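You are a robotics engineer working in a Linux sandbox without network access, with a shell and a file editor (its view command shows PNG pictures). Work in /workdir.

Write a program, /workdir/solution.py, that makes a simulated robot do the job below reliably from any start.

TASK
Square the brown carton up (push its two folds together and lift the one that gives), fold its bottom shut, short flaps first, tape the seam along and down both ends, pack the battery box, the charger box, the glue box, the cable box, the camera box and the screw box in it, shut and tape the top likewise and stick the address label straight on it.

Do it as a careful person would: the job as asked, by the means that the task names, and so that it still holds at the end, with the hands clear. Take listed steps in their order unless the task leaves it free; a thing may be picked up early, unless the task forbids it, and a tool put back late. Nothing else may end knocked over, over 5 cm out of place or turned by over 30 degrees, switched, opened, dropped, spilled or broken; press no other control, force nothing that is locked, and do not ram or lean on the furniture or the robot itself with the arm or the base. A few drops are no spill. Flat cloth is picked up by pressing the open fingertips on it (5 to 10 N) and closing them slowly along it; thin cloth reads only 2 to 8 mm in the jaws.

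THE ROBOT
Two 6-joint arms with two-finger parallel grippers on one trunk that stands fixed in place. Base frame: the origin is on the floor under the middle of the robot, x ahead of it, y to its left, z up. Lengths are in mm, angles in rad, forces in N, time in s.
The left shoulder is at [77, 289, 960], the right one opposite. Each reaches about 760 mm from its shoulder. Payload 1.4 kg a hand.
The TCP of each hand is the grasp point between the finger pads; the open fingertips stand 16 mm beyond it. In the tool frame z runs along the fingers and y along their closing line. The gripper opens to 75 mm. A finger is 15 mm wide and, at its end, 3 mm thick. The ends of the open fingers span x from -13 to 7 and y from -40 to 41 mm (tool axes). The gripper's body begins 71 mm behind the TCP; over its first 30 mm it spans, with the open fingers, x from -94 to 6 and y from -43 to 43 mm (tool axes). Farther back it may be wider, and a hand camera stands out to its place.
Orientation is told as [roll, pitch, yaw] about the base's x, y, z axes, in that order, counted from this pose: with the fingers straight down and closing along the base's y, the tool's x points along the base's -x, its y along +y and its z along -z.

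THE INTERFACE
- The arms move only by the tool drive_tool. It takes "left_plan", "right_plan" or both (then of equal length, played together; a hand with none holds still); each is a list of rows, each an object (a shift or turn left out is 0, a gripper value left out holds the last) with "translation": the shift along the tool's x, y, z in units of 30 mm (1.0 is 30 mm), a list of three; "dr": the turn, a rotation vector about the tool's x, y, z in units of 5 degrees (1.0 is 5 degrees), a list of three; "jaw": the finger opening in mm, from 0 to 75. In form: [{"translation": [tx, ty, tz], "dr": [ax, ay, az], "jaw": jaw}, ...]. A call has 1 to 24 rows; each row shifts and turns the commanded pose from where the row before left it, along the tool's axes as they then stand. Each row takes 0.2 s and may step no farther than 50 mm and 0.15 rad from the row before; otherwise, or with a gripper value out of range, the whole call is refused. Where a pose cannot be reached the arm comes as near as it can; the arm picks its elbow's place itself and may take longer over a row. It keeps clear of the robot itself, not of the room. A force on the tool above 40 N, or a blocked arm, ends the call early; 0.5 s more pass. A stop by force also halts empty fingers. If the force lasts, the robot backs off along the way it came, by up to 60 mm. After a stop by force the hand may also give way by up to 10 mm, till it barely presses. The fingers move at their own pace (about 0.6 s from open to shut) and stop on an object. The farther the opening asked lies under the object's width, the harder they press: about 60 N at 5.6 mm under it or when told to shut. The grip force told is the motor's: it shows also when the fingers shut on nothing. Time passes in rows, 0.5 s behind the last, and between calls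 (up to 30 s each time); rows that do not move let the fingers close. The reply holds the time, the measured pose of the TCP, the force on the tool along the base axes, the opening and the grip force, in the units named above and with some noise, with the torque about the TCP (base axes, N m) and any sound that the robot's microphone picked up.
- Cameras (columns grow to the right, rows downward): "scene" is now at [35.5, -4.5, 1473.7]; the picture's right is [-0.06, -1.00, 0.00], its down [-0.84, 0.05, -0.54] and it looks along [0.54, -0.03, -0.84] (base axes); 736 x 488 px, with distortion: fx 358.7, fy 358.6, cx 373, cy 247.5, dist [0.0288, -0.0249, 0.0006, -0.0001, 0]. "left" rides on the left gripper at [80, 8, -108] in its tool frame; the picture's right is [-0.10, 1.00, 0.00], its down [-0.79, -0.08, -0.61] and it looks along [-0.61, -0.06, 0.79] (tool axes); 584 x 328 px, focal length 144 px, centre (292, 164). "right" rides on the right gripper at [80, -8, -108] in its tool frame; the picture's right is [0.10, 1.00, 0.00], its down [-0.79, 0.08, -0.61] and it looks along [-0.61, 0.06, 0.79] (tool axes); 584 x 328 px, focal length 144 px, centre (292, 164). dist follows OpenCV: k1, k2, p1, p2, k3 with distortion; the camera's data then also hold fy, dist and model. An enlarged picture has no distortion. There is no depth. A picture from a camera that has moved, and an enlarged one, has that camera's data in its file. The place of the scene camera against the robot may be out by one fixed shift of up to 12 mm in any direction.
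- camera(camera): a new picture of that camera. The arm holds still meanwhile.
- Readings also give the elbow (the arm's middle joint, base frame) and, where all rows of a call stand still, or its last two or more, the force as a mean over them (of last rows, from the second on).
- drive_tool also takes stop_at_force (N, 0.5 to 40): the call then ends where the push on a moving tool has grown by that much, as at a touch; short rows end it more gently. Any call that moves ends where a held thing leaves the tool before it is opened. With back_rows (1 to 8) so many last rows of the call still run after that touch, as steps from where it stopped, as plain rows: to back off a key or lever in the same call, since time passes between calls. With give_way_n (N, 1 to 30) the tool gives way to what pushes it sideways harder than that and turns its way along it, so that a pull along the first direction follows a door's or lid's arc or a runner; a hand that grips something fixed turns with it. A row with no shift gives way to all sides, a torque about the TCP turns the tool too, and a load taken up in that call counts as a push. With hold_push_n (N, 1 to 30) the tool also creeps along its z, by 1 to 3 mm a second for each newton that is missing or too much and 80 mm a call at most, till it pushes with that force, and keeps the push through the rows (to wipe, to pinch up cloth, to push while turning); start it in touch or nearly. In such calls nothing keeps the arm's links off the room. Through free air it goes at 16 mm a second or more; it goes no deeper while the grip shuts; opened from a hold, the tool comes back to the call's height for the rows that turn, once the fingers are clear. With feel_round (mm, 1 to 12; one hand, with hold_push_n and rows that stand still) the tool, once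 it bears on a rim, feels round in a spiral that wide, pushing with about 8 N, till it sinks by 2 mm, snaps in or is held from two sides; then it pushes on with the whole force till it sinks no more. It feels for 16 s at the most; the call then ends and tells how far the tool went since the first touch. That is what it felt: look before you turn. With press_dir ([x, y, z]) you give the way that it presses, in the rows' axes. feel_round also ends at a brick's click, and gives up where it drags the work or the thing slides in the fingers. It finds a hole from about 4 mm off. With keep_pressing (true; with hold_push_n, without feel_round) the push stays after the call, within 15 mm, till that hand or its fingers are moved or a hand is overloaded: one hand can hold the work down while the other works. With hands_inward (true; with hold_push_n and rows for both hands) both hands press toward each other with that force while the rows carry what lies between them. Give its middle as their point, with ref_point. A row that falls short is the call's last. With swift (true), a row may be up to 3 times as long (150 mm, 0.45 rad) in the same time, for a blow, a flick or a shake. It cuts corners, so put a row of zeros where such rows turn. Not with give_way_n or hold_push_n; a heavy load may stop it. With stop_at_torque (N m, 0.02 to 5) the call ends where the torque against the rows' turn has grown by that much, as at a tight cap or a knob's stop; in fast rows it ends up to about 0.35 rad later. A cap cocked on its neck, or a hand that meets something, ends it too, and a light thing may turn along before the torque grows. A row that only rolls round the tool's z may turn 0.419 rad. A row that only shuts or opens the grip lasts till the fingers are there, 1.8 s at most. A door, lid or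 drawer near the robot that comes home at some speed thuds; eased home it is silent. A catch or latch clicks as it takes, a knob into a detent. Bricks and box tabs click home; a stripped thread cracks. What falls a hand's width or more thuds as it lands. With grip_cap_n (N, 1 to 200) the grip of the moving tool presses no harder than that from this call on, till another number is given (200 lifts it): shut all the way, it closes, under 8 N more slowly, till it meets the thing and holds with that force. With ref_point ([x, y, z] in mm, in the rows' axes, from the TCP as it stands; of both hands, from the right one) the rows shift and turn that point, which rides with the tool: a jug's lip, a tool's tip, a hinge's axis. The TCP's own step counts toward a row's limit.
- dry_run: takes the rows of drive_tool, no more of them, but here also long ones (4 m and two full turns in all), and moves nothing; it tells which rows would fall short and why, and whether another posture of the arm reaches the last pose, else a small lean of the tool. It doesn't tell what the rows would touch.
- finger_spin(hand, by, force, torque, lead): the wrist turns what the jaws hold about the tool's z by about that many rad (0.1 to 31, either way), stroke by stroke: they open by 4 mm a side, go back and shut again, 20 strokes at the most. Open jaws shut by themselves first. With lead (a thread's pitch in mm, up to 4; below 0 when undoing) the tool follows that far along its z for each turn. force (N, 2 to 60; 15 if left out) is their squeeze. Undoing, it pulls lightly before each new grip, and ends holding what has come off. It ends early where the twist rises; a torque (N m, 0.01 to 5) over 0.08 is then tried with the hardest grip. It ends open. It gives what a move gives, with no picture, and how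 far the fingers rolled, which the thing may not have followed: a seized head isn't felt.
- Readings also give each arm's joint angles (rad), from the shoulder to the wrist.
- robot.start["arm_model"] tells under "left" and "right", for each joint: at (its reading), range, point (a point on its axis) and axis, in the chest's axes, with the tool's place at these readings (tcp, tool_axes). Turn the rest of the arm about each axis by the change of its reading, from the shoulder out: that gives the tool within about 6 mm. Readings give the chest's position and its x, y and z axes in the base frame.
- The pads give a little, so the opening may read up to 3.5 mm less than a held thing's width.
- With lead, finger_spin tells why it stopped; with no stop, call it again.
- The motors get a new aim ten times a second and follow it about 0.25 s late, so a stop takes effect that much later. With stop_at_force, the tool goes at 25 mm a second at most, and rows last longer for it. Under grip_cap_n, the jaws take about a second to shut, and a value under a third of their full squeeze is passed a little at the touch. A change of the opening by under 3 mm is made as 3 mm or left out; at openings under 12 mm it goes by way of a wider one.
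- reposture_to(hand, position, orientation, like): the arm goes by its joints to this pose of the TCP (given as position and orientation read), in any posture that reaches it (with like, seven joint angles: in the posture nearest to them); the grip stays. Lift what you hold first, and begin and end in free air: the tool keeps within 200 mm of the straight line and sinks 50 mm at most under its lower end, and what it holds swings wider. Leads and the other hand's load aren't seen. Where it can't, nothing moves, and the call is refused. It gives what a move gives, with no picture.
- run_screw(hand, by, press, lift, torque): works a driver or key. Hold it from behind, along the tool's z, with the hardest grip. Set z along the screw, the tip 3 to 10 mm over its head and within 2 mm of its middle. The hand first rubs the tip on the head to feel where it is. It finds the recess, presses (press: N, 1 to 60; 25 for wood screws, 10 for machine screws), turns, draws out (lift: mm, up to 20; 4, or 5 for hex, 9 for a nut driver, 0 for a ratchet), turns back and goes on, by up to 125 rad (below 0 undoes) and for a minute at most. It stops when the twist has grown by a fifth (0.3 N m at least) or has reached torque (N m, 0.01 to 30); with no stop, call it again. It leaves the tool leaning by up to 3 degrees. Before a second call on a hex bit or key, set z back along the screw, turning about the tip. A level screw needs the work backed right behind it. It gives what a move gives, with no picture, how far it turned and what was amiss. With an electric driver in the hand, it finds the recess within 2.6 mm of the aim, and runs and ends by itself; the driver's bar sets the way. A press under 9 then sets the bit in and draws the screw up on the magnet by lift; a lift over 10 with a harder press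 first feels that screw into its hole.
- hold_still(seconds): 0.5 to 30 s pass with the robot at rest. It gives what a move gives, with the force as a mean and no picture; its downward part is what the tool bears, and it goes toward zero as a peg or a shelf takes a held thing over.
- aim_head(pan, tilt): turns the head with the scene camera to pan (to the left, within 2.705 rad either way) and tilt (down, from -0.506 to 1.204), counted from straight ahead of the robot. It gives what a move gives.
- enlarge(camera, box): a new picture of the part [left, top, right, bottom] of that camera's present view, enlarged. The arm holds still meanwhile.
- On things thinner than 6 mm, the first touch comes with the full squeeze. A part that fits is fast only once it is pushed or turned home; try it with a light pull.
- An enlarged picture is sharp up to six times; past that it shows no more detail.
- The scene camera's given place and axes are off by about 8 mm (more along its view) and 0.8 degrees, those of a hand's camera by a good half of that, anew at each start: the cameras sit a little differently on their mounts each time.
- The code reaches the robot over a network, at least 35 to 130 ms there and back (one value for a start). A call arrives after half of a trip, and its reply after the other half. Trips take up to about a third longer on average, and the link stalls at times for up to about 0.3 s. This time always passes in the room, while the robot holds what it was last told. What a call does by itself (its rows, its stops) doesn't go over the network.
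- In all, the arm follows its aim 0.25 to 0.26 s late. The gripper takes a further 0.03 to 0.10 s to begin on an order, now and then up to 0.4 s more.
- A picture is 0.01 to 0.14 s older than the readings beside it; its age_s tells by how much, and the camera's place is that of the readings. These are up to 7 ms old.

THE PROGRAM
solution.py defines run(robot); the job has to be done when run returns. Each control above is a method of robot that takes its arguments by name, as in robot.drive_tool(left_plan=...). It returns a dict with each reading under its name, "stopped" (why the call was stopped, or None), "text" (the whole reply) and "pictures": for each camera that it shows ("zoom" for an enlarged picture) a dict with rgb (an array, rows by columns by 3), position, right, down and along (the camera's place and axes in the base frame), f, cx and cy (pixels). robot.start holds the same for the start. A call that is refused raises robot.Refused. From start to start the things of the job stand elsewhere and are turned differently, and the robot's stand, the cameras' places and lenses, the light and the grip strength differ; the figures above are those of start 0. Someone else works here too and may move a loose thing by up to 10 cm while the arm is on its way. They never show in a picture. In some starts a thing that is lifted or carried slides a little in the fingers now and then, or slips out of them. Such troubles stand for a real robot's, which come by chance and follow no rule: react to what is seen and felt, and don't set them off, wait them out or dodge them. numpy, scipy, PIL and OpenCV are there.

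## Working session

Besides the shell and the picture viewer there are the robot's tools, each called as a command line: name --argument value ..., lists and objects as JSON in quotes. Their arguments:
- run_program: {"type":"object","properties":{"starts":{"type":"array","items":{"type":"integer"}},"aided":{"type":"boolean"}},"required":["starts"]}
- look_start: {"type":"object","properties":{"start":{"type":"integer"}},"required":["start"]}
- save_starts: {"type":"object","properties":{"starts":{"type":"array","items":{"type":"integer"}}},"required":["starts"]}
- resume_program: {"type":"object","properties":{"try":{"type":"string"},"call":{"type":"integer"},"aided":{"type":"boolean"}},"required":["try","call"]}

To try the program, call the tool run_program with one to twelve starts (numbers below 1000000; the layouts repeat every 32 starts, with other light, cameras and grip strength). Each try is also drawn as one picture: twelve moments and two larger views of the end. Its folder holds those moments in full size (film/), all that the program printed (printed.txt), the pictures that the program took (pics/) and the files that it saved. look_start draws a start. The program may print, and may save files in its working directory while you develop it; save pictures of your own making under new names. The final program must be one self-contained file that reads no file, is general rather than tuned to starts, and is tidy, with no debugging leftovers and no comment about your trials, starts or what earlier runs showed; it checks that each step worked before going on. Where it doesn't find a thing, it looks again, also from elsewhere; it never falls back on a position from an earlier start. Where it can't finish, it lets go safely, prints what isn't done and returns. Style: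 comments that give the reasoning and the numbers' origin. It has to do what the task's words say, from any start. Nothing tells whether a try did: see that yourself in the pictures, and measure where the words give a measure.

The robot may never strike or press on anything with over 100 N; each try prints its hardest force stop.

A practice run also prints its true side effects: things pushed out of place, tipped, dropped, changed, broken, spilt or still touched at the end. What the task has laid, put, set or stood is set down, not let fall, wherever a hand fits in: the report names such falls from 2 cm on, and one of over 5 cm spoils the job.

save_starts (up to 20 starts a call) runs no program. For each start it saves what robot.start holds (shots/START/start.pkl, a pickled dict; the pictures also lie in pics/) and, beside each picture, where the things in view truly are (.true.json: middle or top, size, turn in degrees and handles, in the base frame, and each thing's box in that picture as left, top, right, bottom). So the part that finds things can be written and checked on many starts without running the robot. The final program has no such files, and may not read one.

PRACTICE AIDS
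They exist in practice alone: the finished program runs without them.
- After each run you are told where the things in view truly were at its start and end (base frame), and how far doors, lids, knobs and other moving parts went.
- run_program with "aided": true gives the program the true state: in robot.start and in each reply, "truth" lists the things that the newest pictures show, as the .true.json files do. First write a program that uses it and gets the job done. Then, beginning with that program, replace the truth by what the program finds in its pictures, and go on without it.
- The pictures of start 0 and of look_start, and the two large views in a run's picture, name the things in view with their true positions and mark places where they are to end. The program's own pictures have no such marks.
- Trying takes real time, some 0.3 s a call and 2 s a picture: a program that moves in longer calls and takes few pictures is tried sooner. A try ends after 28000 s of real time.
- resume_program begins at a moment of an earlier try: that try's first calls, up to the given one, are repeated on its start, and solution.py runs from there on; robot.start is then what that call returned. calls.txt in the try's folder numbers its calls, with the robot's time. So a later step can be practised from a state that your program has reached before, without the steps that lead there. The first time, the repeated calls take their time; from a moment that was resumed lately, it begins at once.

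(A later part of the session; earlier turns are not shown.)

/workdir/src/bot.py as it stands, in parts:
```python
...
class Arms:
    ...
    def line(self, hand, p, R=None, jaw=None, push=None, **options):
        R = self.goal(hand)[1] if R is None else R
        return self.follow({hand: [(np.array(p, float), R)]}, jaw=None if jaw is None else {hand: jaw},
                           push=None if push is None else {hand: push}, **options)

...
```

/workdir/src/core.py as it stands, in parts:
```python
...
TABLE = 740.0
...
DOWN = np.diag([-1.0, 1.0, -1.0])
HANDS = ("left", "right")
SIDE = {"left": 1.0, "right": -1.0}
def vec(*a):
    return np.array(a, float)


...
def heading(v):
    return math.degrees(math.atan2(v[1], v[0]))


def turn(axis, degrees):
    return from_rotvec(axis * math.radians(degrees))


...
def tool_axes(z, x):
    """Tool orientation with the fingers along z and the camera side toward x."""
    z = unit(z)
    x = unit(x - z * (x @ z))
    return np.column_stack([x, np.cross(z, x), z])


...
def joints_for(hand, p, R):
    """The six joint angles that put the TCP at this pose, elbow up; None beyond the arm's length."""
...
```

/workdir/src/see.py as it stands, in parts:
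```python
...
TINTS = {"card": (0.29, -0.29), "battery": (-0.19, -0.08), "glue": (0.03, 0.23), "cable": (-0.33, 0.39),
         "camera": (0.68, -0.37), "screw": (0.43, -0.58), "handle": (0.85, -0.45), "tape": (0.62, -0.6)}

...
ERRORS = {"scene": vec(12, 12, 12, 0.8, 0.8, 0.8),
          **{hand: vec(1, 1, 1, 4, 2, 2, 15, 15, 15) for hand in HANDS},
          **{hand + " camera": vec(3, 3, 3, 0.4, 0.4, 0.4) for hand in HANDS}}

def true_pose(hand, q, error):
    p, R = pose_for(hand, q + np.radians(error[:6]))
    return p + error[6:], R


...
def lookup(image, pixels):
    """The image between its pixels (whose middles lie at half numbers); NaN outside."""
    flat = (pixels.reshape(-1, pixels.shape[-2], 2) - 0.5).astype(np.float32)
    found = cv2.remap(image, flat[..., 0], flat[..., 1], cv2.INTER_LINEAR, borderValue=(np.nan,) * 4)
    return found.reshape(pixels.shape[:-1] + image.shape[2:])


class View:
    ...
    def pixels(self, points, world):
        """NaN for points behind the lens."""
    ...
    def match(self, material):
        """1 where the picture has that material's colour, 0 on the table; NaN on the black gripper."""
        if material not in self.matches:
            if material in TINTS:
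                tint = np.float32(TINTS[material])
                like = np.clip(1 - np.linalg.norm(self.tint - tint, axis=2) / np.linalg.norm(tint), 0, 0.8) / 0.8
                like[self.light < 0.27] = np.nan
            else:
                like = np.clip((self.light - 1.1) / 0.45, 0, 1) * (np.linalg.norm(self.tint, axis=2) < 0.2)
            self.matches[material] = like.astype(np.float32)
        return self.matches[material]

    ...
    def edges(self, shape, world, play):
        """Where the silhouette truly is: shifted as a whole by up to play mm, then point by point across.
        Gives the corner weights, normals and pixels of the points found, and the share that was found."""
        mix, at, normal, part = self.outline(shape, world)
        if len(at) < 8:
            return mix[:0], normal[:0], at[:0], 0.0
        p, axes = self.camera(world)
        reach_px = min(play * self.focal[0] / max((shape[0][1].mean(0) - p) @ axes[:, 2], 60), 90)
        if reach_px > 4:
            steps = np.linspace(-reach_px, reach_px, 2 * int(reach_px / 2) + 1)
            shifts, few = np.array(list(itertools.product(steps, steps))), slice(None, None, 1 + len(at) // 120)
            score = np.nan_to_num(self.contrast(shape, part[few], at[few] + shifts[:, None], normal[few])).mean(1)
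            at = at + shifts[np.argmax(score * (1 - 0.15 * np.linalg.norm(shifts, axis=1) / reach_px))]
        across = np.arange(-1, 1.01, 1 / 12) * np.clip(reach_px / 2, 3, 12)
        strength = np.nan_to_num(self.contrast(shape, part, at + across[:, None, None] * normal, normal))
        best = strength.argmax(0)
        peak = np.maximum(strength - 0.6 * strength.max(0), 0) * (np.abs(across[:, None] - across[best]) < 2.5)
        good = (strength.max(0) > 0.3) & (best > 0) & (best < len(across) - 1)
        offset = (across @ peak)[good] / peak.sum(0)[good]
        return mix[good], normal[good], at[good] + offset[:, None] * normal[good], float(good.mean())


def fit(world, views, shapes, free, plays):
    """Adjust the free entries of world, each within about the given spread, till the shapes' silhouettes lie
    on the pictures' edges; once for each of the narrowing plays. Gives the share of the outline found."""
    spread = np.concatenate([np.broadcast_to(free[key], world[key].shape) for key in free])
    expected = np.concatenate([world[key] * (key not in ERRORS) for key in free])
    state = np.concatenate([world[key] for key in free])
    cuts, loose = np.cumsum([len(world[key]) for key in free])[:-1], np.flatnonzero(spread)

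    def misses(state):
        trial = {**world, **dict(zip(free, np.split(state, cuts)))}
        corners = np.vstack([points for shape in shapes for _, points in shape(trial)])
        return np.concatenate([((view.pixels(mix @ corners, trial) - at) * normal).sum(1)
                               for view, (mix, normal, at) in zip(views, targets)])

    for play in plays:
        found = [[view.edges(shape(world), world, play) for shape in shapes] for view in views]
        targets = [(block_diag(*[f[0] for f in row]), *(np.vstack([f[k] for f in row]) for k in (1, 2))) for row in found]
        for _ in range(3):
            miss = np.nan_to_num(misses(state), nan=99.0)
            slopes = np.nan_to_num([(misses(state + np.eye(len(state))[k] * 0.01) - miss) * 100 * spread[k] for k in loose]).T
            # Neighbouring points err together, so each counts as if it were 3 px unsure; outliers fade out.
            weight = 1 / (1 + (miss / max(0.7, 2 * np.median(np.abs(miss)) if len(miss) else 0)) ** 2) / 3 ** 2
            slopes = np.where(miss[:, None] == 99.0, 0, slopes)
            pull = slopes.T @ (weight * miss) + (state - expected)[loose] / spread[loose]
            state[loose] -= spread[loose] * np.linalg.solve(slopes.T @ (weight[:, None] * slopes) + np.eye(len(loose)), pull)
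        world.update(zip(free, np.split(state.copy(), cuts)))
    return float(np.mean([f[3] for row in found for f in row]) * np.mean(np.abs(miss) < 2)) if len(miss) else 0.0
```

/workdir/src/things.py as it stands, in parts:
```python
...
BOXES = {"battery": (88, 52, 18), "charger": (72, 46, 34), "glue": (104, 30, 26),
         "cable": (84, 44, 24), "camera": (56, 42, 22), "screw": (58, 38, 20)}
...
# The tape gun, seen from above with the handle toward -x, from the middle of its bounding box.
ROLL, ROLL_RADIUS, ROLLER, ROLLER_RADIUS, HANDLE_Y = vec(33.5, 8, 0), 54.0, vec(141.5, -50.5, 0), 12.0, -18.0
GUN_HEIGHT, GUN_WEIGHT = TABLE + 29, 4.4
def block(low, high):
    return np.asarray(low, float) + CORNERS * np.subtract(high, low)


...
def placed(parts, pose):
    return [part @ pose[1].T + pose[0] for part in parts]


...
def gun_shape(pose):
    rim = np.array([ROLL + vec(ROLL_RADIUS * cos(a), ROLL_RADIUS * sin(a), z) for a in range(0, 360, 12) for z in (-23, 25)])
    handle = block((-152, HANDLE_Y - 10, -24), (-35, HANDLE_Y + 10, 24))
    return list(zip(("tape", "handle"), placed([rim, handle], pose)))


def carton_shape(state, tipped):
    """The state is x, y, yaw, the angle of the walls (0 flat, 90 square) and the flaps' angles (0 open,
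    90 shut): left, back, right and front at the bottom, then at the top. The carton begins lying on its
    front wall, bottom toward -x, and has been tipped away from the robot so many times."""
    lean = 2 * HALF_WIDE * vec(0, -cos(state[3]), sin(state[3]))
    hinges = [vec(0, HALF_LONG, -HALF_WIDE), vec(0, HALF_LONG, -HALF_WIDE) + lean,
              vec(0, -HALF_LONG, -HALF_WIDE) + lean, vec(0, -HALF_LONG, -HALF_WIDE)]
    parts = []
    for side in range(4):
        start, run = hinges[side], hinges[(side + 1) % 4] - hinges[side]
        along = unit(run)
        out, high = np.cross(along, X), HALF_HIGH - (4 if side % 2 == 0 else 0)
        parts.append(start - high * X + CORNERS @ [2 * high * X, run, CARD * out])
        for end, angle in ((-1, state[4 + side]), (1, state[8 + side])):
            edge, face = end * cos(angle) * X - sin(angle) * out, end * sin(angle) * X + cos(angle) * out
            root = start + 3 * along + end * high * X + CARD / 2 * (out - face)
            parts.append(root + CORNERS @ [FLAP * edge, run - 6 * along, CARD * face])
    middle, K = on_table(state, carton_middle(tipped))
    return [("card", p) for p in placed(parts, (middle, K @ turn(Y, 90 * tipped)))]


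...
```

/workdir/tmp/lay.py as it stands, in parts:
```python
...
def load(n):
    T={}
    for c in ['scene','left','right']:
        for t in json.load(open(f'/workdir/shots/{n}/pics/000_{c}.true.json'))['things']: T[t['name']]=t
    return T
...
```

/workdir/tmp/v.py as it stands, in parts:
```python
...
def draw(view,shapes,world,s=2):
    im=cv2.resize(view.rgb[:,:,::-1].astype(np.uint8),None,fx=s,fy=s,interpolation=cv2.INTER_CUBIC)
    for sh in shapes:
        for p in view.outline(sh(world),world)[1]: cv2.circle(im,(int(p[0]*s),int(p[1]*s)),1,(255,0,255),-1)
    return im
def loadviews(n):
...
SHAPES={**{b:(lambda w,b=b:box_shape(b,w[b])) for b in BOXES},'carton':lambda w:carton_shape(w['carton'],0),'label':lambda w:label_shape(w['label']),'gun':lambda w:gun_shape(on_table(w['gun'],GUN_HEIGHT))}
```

```bash
cd /workdir && python3 - <<'E'
s=open('src/things.py').read()
s=s.replace("vec(33.5, 8, 0), 54.0, vec(141.5, -50.5, 0), 12.0, -18.0","vec(36.5, 10, 0), 53.5, vec(142.5, -49, 0), 12.0, -17.0")
s=s.replace("for z in (-23, 25)])","for z in (-24.5, 24.5)])")
s=s.replace("block((-152, HANDLE_Y - 10, -24), (-35, HANDLE_Y + 10, 24))","block((-150, HANDLE_Y - 9.6, -16), (-22, HANDLE_Y + 9.6, 13.5))")
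open('src/things.py','w').write(s)
s=open('src/see.py').read()
s=s.replace('"handle": (0.85, -0.45), "tape": (0.62, -0.6)','"handle": (0.72, -0.39), "tape": (0.5, -0.46)')
open('src/see.py','w').write(s)
E
cat > tmp/v4.py <<'E'
exec(open('/workdir/tmp/v.py').read())
def ref(n):
    V,world,true=loadviews(n);world.update({k:v.copy() for k,v in true.items()})
    S=[SHAPES[k] for k in true if k not in('gun',)]
    fit(world,V[:4],S,{'scene':ERRORS['scene']},(30,12,4))
    S=[SHAPES[k] for k in true if k not in('gun','label')]
    for h,vs in (('left',V[4:15]),('right',V[15:26])):
        t=time.time();q=fit(world,vs,S,{h:ERRORS[h],h+' camera':ERRORS[h+' camera']},(40,20,10,5,3))
        print(n,h,round(q,2),world[h],world[h+' camera'],round(time.time()-t))
    return V,world,true
if __name__=='__main__':
  for n in (20,7,26,19,18):
    V,world,true=ref(n);pickle.dump(world,open(f'tmp/ref{n}.pkl','wb'))
    if n==18:
        S=[SHAPES[k] for k in true if k not in('gun',)]
        ims=[draw(v,S,world,1)[:,:] for v in V[4:26]];ims=[cv2.resize(i,None,fx=.65,fy=.65,interpolation=cv2.INTER_AREA) for i in ims];ims+=[ims[0]*0]*2
        cv2.imwrite('tmp/t.png',np.vstack([np.hstack(ims[i:i+4]) for i in range(0,24,4)]))
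E
python3 tmp/v4.py
```

```text
20 left 0.78 [-0.2  0.2 -0.  -1.3  0.2  0.3 -5.9 -1.8  0.1] [ 0.2  2.8 -1.1  0.3  0.3  0.2] 2
20 right 0.76 [ 0.   0.5 -0.3 -0.6 -0.2 -1.1 -0.9 -0.  -1.4] [-0.7 -4.6 -9.4 -0.2  0.2  0.1] 2
7 left 0.59 [ -0.6   0.3  -0.   -3.5  -1.4  -1.4 -14.9   1.7   2.4] [-3.3  0.4 -6.3  0.5  0.   0.2] 2
7 right 0.68 [-0.1 -0.4  1.2 -2.8  0.3 -0.3 -2.5  2.5  0.3] [-0.6  2.2 -4.6 -0.  -0.1 -0.1] 2
26 left 0.57 [-0.1  0.3 -0.4 -0.7  0.6 -2.6 -5.6 -4.7 -2. ] [  2.    4.6 -11.7  -0.    0.1   0.1] 2
26 right 0.59 [-0.2  0.4  0.7  2.3 -1.6  0.8 16.3 -4.7 -2.8] [ 3.2 -0.5 -5.7 -0.4  0.3  0.1] 2
19 left 0.6 [-0.6  0.3  0.2 -0.4 -1.   0.7  1.   3.1  1.3] [-0.8 -2.3  1.4 -0.2  0.1  0.1] 2
19 right 0.63 [ 0.4 -0.1  1.   0.7  1.1  3.2 10.8 -2.8 -2.1] [ 2.6  3.8 -6.2 -0.1  0.1  0.1] 2
18 left 0.78 [-0.2  0.5 -0.   0.3  1.  -2.   2.1 -6.3 -0.7] [  1.2  -3.4 -10.1  -0.2  -0.4  -0.3] 2
18 right 0.7 [-0.4  0.4  0.2 -2.1 -2.2 -0.5 -5.2 -4.1  1.4] [-2.4  1.4  4.3  0.2  0.2  0.2] 2
```

View /workdir/tmp/t.png

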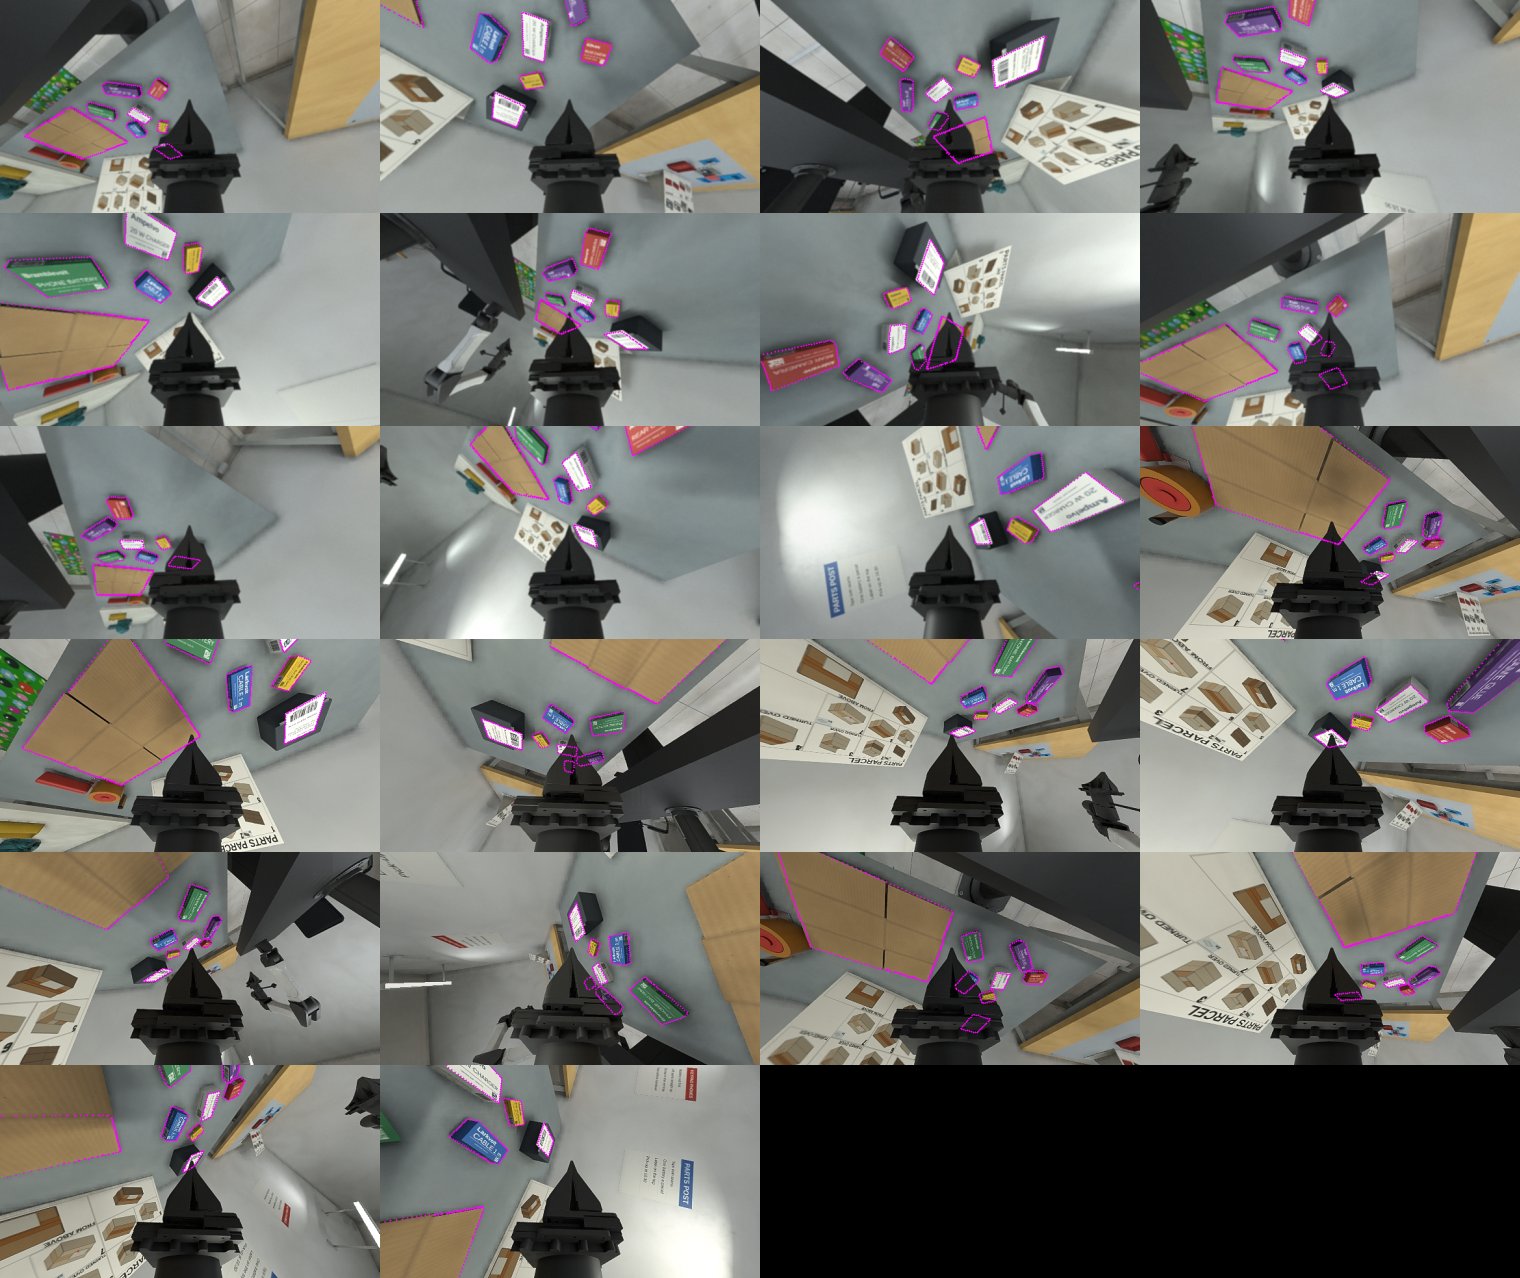

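```bash
cd /workdir && cat > tmp/v5.py <<'E'
exec(open('/workdir/tmp/v.py').read())
ims=[]
for n in (20,7,26,19,18):
    V,world,true=loadviews(n);world=pickle.load(open(f'tmp/ref{n}.pkl','rb'))
    for h,vs in (('left',V[4:15]),('right',V[15:26])):
        m=np.percentile([v.light for v in vs],70,axis=0)
        v=vs[0];p,R=true_pose(h,v.q,world[h])
        # rectify on the tool plane x=7
        ys=np.arange(-60,60,.4);zs=np.arange(30,-100,-.4)
        P=np.stack(np.broadcast_arrays(7.,ys[None],zs[:,None]),-1)@R.T+p
        im=lookup(m.astype(np.float32),v.pixels(P,world))
        im=np.clip(np.nan_to_num(im)*300,0,255).astype(np.uint8);im=cv2.cvtColor(im,cv2.COLOR_GRAY2BGR)
        cv2.line(im,(150,0),(150,400),(0,0,255));cv2.line(im,(0,35),(300,35),(0,0,255));cv2.line(im,(0,252),(300,252),(0,0,255));ims.append(im)
cv2.imwrite('tmp/t.png',np.vstack([np.hstack(ims[0::2]),np.hstack(ims[1::2])]))
E
python3 tmp/v5.py
```

```text
(no output)
```

View /workdir/tmp/t.png

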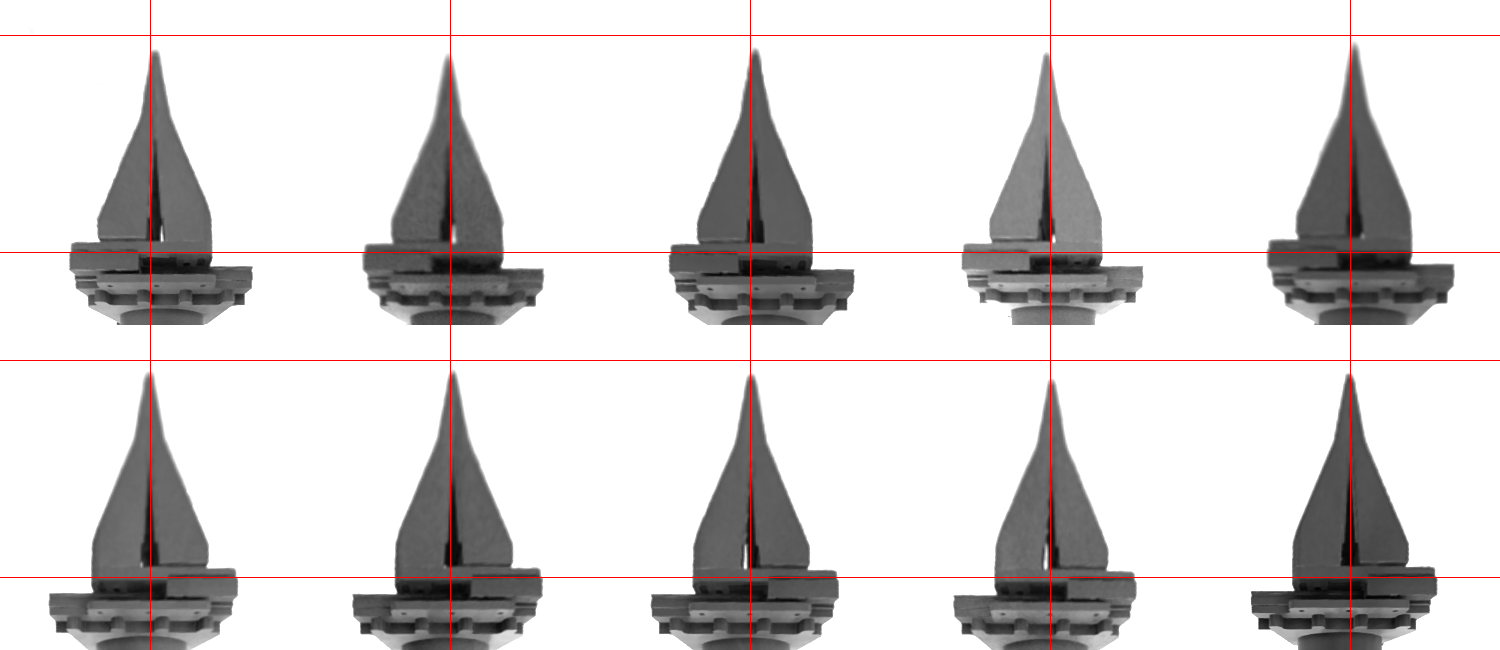

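```bash
cd /workdir && python3 - <<'E'
s=open('src/see.py').read()
old=s[s.index("def fit(world"):]
new='''def fit(world, sights, free, plays):
    """Adjust the free entries of world, each within about the given spread, till the silhouettes lie on the
    pictures' edges; once for each of the narrowing plays. A sight is a view and the shapes to be sought in it,
    as functions of world. Gives the share of the outlines in view that was found."""
    spread = np.concatenate([np.broadcast_to(free[key], world[key].shape) for key in free])
    expected = np.concatenate([world[key] * (key not in ERRORS) for key in free])
    state = np.concatenate([world[key] for key in free])
    cuts, loose = np.cumsum([len(world[key]) for key in free])[:-1], np.flatnonzero(spread)

    def misses(state):
        trial = {**world, **dict(zip(free, np.split(state, cuts)))}
        corners = {shape: np.vstack([points for _, points in shape(trial)]) for shape in {s for _, shapes in sights for s in shapes}}
        return np.concatenate([((view.pixels(mix @ np.vstack([corners[s] for s in shapes]), trial) - at) * normal).sum(1)
                               for (view, shapes), (mix, normal, at) in zip(sights, targets)])

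    for play in plays:
        found = [[view.edges(shape(world), world, play) for shape in shapes] for view, shapes in sights]
        targets = [(block_diag(*[f[0] for f in row]), *(np.vstack([f[k] for f in row]) for k in (1, 2))) for row in found]
        if sum(len(at) for _, _, at in targets) < 8:
            return 0.0
        for _ in range(3):
            miss = np.nan_to_num(misses(state), nan=99.0)
            slopes = np.nan_to_num([(misses(state + np.eye(len(state))[k] * 0.01) - miss) * 100 * spread[k] for k in loose]).T
            # Neighbouring points err together, so each counts as if it were 3 px unsure; outliers fade out.
            weight = 1 / (1 + (miss / max(0.7, 2 * np.median(np.abs(miss)))) ** 2) / 3 ** 2
            slopes = np.where(miss[:, None] == 99.0, 0, slopes)
            pull = slopes.T @ (weight * miss) + (state - expected)[loose] / spread[loose]
            state[loose] -= spread[loose] * np.linalg.solve(slopes.T @ (weight[:, None] * slopes) + np.eye(len(loose)), pull)
        world.update(zip(free, np.split(state.copy(), cuts)))
    return float(np.sum(np.abs(miss) < 2) / sum(f[3] for row in found for f in row))
'''
s=s.replace(old,new)
s=s.replace("Gives the corner weights, normals and pixels of the points found, and the share that was found.","Gives the corner weights, normals and pixels of the points found, and how many were sought.")
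s=s.replace("return mix[:0], normal[:0], at[:0], 0.0","return mix[:0], normal[:0], at[:0], len(at)")
s=s.replace("offset[:, None] * normal[good], float(good.mean())","offset[:, None] * normal[good], len(at)")
s=s.replace('''            else:
                like = np.clip((self.light - 1.1)''','''            elif material == "black":
                like = np.clip((0.85 - self.light) / 0.5, 0, 1)
            else:
                like = np.clip((self.light - 1.1)''')
open('src/see.py','w').write(s)
E
cat > tmp/v6.py <<'E'
exec(open('/workdir/tmp/v.py').read())
def fing(d,pose):
    a=np.array([(7,s*y+d[7],z) for y,z in ((d[0],d[1]),(d[2],d[3])) for s in (1,-1)])
    b=np.array([(7,s*y+d[7],z) for y,z in ((d[2],d[3]),(d[4],d[5]),(d[6],-66)) for s in (1,-1)])
    return [('black',p) for p in placed([a,b],pose)]
for n in (20,7,26,19,18):
    V,world,true=loadviews(n);world=pickle.load(open(f'tmp/ref{n}.pkl','rb'))
    for h,vs in (('left',V[4:15]),('right',V[15:26])):
        world['d']=vec(1.2,10,6,-17,22.5,-57,23,0)
        S=[(v,[lambda w,v=v:fing(w['d'],true_pose(h,v.q,w[h]))]) for v in vs[:5]]
        q=fit(world,S,{'d':vec(1,4,2,4,3,4,3,3)},(3,2,2));print(n,h,round(q,2),world['d'])
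E
python3 tmp/v6.py
```

```text
20 left 0.62 [  1.3  10.2   6.4 -16.3  23.  -56.3  22.9   1.6]
20 right 0.67 [  1.4  10.5   6.4 -16.3  23.3 -56.9  23.4  -0.3]
7 left 0.57 [  1.    9.5   5.8 -16.8  22.4 -56.7  22.6  -1.1]
7 right 0.64 [  1.3  10.3   6.4 -16.5  23.3 -56.9  23.5   1. ]
26 left 0.59 [  1.3  10.3   6.3 -16.5  23.  -56.8  23.3   1.7]
26 right 0.66 [  1.3  10.4   6.4 -16.9  23.1 -56.9  23.5   0.1]
19 left 0.65 [  1.1   9.8   5.9 -16.8  22.9 -57.   22.7  -1.3]
19 right 0.64 [  1.    9.6   5.8 -17.1  22.4 -57.   22.8  -0.1]
18 left 0.56 [  1.3  10.2   6.4 -16.   23.2 -56.3  23.1   1.4]
18 right 0.66 [  1.3  10.4   6.4 -16.6  23.  -56.4  23.1  -0.2]
```

```bash
cd /workdir && python3 - <<'E'
s=open('src/things.py').read()
s=s.replace('''def carton_shape(''','''def finger_shape(pose):
    """The shut fingers as their own camera sees them: half widths along the tool's z, on the side toward it."""
    rungs = np.array([[(7, y, z), (7, -y, z)] for y, z in ((1.2, 10.1), (6.2, -16.5), (22.9, -56.7))])
    return [("black", p) for p in placed([np.vstack(rungs[:2]), np.vstack(rungs[1:])], pose)]


def carton_shape(''')
open('src/things.py','w').write(s)
E
cat > tmp/v7.py <<'E'
exec(open('/workdir/tmp/v.py').read())
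def FS(v): return lambda w:finger_shape(true_pose(v.name,v.q,w[v.name]))
def errs(h): return {h:ERRORS[h],h+' camera':ERRORS[h+' camera']}
TIP=vec(-3,0,16)
def work(h):
    s=SIDE[h];P=[]
    for p,R in ((vec(400,s*120-55,830),turn(Y,-70)@turn(X,-s*42)@DOWN),(vec(400,s*120-55,830),turn(Y,20)@turn(X,-s*42)@DOWN),(vec(400,s*120-55,930),turn(X,-s*28)@DOWN),
       (vec(330,-135,745),turn(Y,-34)@turn(X,-25)@turn(Z,-90)@DOWN) if s>0 else (vec(420,-400,745),turn(Y,-10)@turn(X,40)@DOWN),(vec(450,s*300,750),DOWN),(vec(620,150,815),turn(Y,35)@tool_axes(X,Y)) if s>0 else (vec(400,-560,760),turn(Z,40)@tool_axes(-Z,X))):
        P.append(joints_for(h,p-R@TIP,R))
    return P
def tip(h,q,w): p,R=true_pose(h,q,w[h]);return p+R@TIP
R={}
for n in (20,7,26,19,18):
    V,world,true=loadviews(n);world=pickle.load(open(f'tmp/ref{n}.pkl','rb'))
    S=[SHAPES[k] for k in true if k not in('gun','label')]
    for h,vs in (('left',V[4:15]),('right',V[15:26])):
        q=fit(world,[(v,S+[FS(v)]) for v in vs],errs(h),(5,3,3));print(n,h,round(q,2),world[h],world[h+' camera'])
    R[n]=V,world,true
pickle.dump({n:R[n][1] for n in R},open('tmp/refs.pkl','wb'))
for sub in (range(11),(0,1,2,4,5,9),(1,2,4,5,6),(1,2,4,5)):
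    out=[]
    for n,(V,ref,true) in R.items():
        world={k:v*0 for k,v in ERRORS.items()};world.update({k:v.copy() for k,v in true.items()});t=time.time()
        names=[k for k in true if k not in('gun','label')];S=[SHAPES[k] for k in names];fr={k:np.r_[30,30,10,np.zeros(len(true[k])-3)] for k in names}
        sc=[(v,S) for v in V[:4]]
        for k in names: fit(world,[(v,[SHAPES[k]]) for v in V[:4]],{k:fr[k]},(30,10))
        hs={h:[(vs[i],S+[FS(vs[i])]) for i in sub] for h,vs in (('left',V[4:15]),('right',V[15:26]))}
        for h in HANDS: fit(world,hs[h],errs(h),(40,20,10))
        q=fit(world,sc+hs['left']+hs['right'],{**fr,**ERRORS},(8,5,3))
        d=np.mean([world[k]-true[k] for k in BOXES],0)
        e=np.array([tip(h,q,world)-tip(h,q,ref)-vec(*d[:2],0) for h in HANDS for q in work(h)])
        print(len(sub),n,round(q,2),'shift',d,'carton',(world['carton']-true['carton'])[:3],'tip rms',np.sqrt((e**2).mean(0)),'max',np.abs(e).max(0),round(time.time()-t))
E
python3 tmp/v7.py
```

```text
20 left 0.76 [-0.2  0.2 -0.1 -1.2  0.2 -0.4 -6.  -1.6 -0.7] [-2.5  3.  -1.2  0.3  0.8 -0.2]
20 right 0.79 [ 0.   0.5 -0.3 -0.6 -0.2 -1.1 -0.8  0.1 -2. ] [-0.4 -3.9 -9.5 -0.1  0.1  0.1]
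7 left 0.82 [ -0.6   0.4   0.1  -3.7  -1.4  -1.2 -14.9   1.7   3.6] [-2.2 -0.1 -6.3  0.4 -0.2  0.4]
7 right 0.78 [-0.1 -0.4  1.2 -2.9  0.3 -0.3 -3.   3.1  0.3] [-1.6  2.8 -4.2  0.  -0.  -0.1]
26 left 0.75 [-0.   0.4 -0.6 -0.6  0.6 -3.1 -5.5 -4.2 -2. ] [ -0.3   4.3 -11.9  -0.1   0.5  -0.2]
26 right 0.74 [-0.2  0.4  0.7  2.3 -1.6  0.8 16.3 -4.7 -2.8] [ 2.9 -0.5 -5.7 -0.4  0.3  0. ]
19 left 0.82 [-0.6  0.3  0.3 -0.5 -1.   1.   1.2  2.8  2.2] [ 0.7 -2.7  1.4 -0.2 -0.2  0.4]
19 right 0.76 [ 0.4 -0.1  1.1  0.6  1.1  3.3 10.9 -2.7 -1. ] [ 2.6  2.8 -6.3 -0.2  0.1  0.1]
18 left 0.81 [-0.1  0.4 -0.1  0.4  1.  -2.5  2.3 -6.1 -1.4] [ -0.7  -3.1 -10.2  -0.2   0.   -0.6]
18 right 0.79 [-0.4  0.5  0.2 -2.2 -2.2 -0.5 -5.1 -4.   1.5] [-2.5  1.8  4.3  0.2  0.2  0.3]
11 20 0.81 shift [ 1.3 -0.5  0.2] carton [-1.1 -1.4  0.2] tip rms [1.2 1.  0.6] max [2.5 1.7 1. ] 9
11 7 0.83 shift [ 5.3 -9.4 -0.5] carton [ 1.8 -9.1 -0.3] tip rms [4.  0.8 0.2] max [7.3 1.1 0.5] 8
11 26 0.77 shift [-0.1  4.4  0. ] carton [-0.   4.8  0. ] tip rms [0.2 0.3 0.2] max [0.3 0.5 0.3] 7
11 19 0.82 shift [-5.5  2.8 -0.5] carton [-7.8  2.  -0.4] tip rms [3.2 0.7 0.2] max [6.  1.9 0.3] 8
11 18 0.83 shift [4.1 0.7 0.3] carton [ 2.3  0.1 -0.3] tip rms [1.3 0.7 0.5] max [2.9 1.2 0.6] 9
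6 20 0.84 shift [ 1.2 -0.2 -0. ] carton [-1.3 -0.9  0.2] tip rms [1.6 1.5 1.3] max [3.1 2.2 2. ] 6
6 7 0.86 shift [ 6.4 -9.2 -0.6] carton [ 2.4 -9.  -0.4] tip rms [4.9 1.7 1.4] max [7.8 3.1 2.8] 5
6 26 0.81 shift [-0.9  4.1  0. ] carton [-0.5  4.8  0.2] tip rms [1.  0.8 1.3] max [1.9 1.4 3.3] 5
6 19 0.84 shift [-4.7  2.  -0.7] carton [-7.2  1.7 -0.3] tip rms [5.3 1.4 2.1] max [9.5 3.5 4.2] 5
6 18 0.85 shift [3.7 0.4 0.1] carton [ 2.1 -0.  -0.4] tip rms [0.9 1.  1. ] max [2.  2.3 2.6] 5
5 20 0.84 shift [2.  0.1 0. ] carton [-0.3 -0.8  0.3] tip rms [2.8 2.9 1.9] max [5.1 4.3 4.8] 5
5 7 0.85 shift [ 6.4 -9.3 -0.4] carton [ 3.  -8.8 -0.3] tip rms [4.  2.8 0.5] max [7.1 4.9 1.1] 4
5 26 0.78 shift [1.  4.4 0.1] carton [1.6 5.  0.2] tip rms [2.4 2.4 1.9] max [3.5 3.6 4.4] 4
5 19 0.86 shift [-5.2  3.4 -0.6] carton [-7.3  2.9 -0.2] tip rms [4.3 2.9 1.4] max [7.6 5.1 4.2] 5
5 18 0.82 shift [3.9 0.3 0.1] carton [ 2.2 -0.2 -0.4] tip rms [1.2 1.7 1.8] max [2.9 3.  4.3] 5
4 20 0.85 shift [ 2.3 -0.1 -0.2] carton [-0.9 -0.4  0.1] tip rms [2.2 2.4 1.3] max [4.1 3.6 1.9] 4
4 7 0.85 shift [ 7.2 -9.5 -0.4] carton [ 3.9 -8.8 -0.3] tip rms [4.3 3.2 1.3] max [8.9 5.7 2.9] 4
4 26 0.81 shift [1.8 4.2 0.1] carton [3.  5.1 0.3] tip rms [2.7 3.5 1.3] max [6.6 5.8 2.6] 4
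4 19 0.86 shift [-2.6  2.9 -0.7] carton [-5.2  2.8 -0.3] tip rms [5.6 4.  0.9] max [11.8  7.6  1.5] 4
4 18 0.84 shift [ 4.8 -0.1  0.2] carton [ 3.7 -0.5 -0.4] tip rms [1.5 1.8 2. ] max [2.9 2.6 3.4] 4
```

```bash
cd /workdir && python3 - <<'E'
s=open('src/see.py').read()
s=s.replace("vec(1, 1, 1, 4, 2, 2, 15, 15, 15)","vec(0.4, 0.4, 0.7, 2.5, 1.3, 2, 10, 4, 3)").replace("vec(3, 3, 3, 0.4, 0.4, 0.4)","vec(3, 3, 7, 0.3, 0.3, 0.3)")
open('src/see.py','w').write(s)
s=open('tmp/v7.py').read()
s=s.replace("e=np.array([tip(h,q,world)-tip(h,q,ref)-vec(*d[:2],0) for","""a=np.array([true[k][:2] for k in names]);b=np.array([world[k][:2] for k in names]);M=cv2.estimateAffinePartial2D(a,b,method=cv2.LMEDS)[0];K=turn(Z,heading(M[:,0]));o=np.r_[b.mean(0),0]-K@np.r_[a.mean(0),0]
        e=np.array([tip(h,q,world)-(K@tip(h,q,ref)+o) for""")
s=s.replace("(range(11),(0,1,2,4,5,9),(1,2,4,5,6),(1,2,4,5))","(range(11),(0,1,2,4,5,9),(0,1,2,4,5,6,7,9))").replace(";print(n,h,round(q,2),world[h],world[h+' camera'])","")
open('tmp/v7.py','w').write(s)
E
python3 tmp/v7.py
```

```text
11 20 0.81 shift [2.1 0.1 0.2] carton [ 0.1 -0.9  0.3] tip rms [0.4 1.  0.6] max [0.8 1.6 1.1] 9
11 7 0.83 shift [ 6.8 -5.4 -0.4] carton [ 4.2 -5.2 -0.2] tip rms [0.6 0.2 0.2] max [0.9 0.3 0.5] 8
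11 26 0.77 shift [-1.8  4.4  0. ] carton [-1.9  4.7  0. ] tip rms [0.1 0.1 0.1] max [0.3 0.3 0.3] 9
11 19 0.82 shift [-4.8 -1.8 -0.6] carton [-7.3 -2.5 -0.4] tip rms [0.2 0.4 0.2] max [0.4 0.5 0.3] 9
11 18 0.82 shift [3.1 4.9 0.6] carton [ 3.3  4.2 -0. ] tip rms [0.3 0.6 0.5] max [0.6 0.9 0.7] 9
6 20 0.84 shift [1.8 0.9 0. ] carton [-0.7  0.2  0.3] tip rms [0.8 1.4 1.1] max [2.1 2.1 1.7] 6
6 7 0.86 shift [ 7.8 -5.  -0.5] carton [ 4.3 -4.6 -0.4] tip rms [0.7 1.1 1.4] max [1.3 1.7 2.4] 6
6 26 0.81 shift [-2.6  4.1  0.1] carton [-2.1  4.6  0.2] tip rms [1.  0.6 0.8] max [1.9 1.8 1.5] 5
6 19 0.84 shift [-4.4 -3.1 -0.8] carton [-7.2 -3.2 -0.4] tip rms [1.2 1.  1.3] max [2.  1.5 1.9] 5
6 18 0.85 shift [2.3 5.1 0.4] carton [ 2.6  4.6 -0. ] tip rms [0.4 0.8 0.4] max [0.9 1.9 0.8] 6
8 20 0.81 shift [2.2 0.6 0.2] carton [-0.5 -0.7  0.3] tip rms [0.5 1.4 0.8] max [1.2 1.9 1.1] 7
8 7 0.83 shift [ 7.6 -4.7 -0.4] carton [ 5.3 -4.4 -0.2] tip rms [0.7 1.5 1.2] max [1.5 2.6 1.9] 7
8 26 0.78 shift [-1.8  4.5  0.1] carton [-1.3  4.7  0.2] tip rms [0.8 0.5 0.9] max [1.5 0.9 1.2] 7
8 19 0.82 shift [-5.  -2.  -0.6] carton [-7.2 -2.8 -0.4] tip rms [0.6 0.3 1.1] max [1.  0.8 1.6] 7
8 18 0.82 shift [3.2 4.9 0.5] carton [ 3.1  4.  -0.1] tip rms [0.2 1.  0.3] max [0.5 1.5 0.7] 7
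```

```bash
cd /workdir
python3 tmp/lay.py
```

```text
(no output)
```

View /workdir/tmp/t.png

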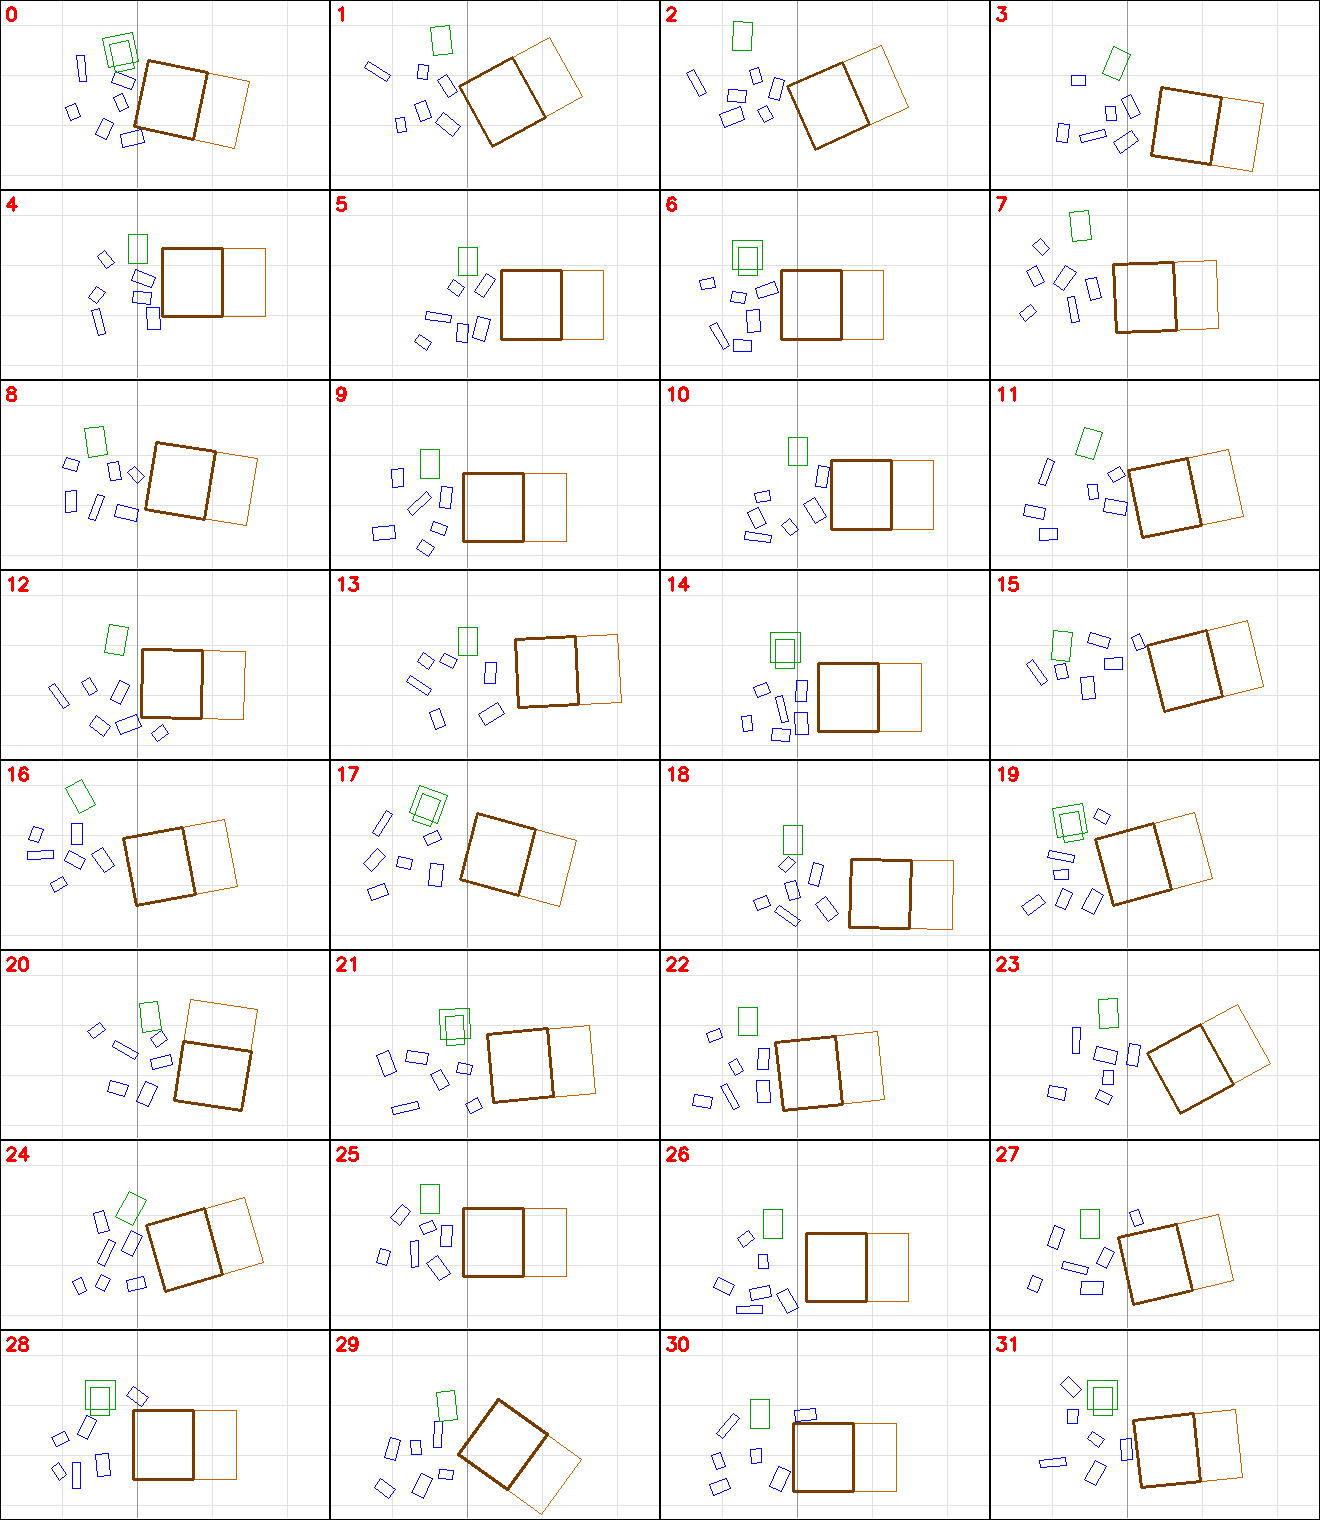

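```bash
cd /workdir && cat > tmp/v8.py <<'E'
exec(open('/workdir/tmp/v.py').read())
ims=[]
for n in (20,7,26,19,18):
    V,world,true=loadviews(n);v=V[0]
    xs=np.arange(1100,100,-4.);ys=np.arange(650,-1050,-4.)
    P=np.stack(np.broadcast_arrays(xs[:,None],ys[None],TABLE),-1);px=v.pixels(P,world)
    rgb=np.nan_to_num(lookup(v.rgb,px))[:,:,::-1];t=np.nan_to_num(lookup(cv2.GaussianBlur(v.tint,(0,0),1),px));l=np.nan_to_num(lookup(v.light,px))
    ims.append(np.hstack([rgb,np.dstack([128+1000*t[...,1],128+0*l,128+1000*t[...,0]]),np.dstack([l*128]*3)]).clip(0,255).astype(np.uint8))
cv2.imwrite('tmp/t.png',np.vstack(ims))
E
python3 tmp/v8.py
```

```text
(no output)
```

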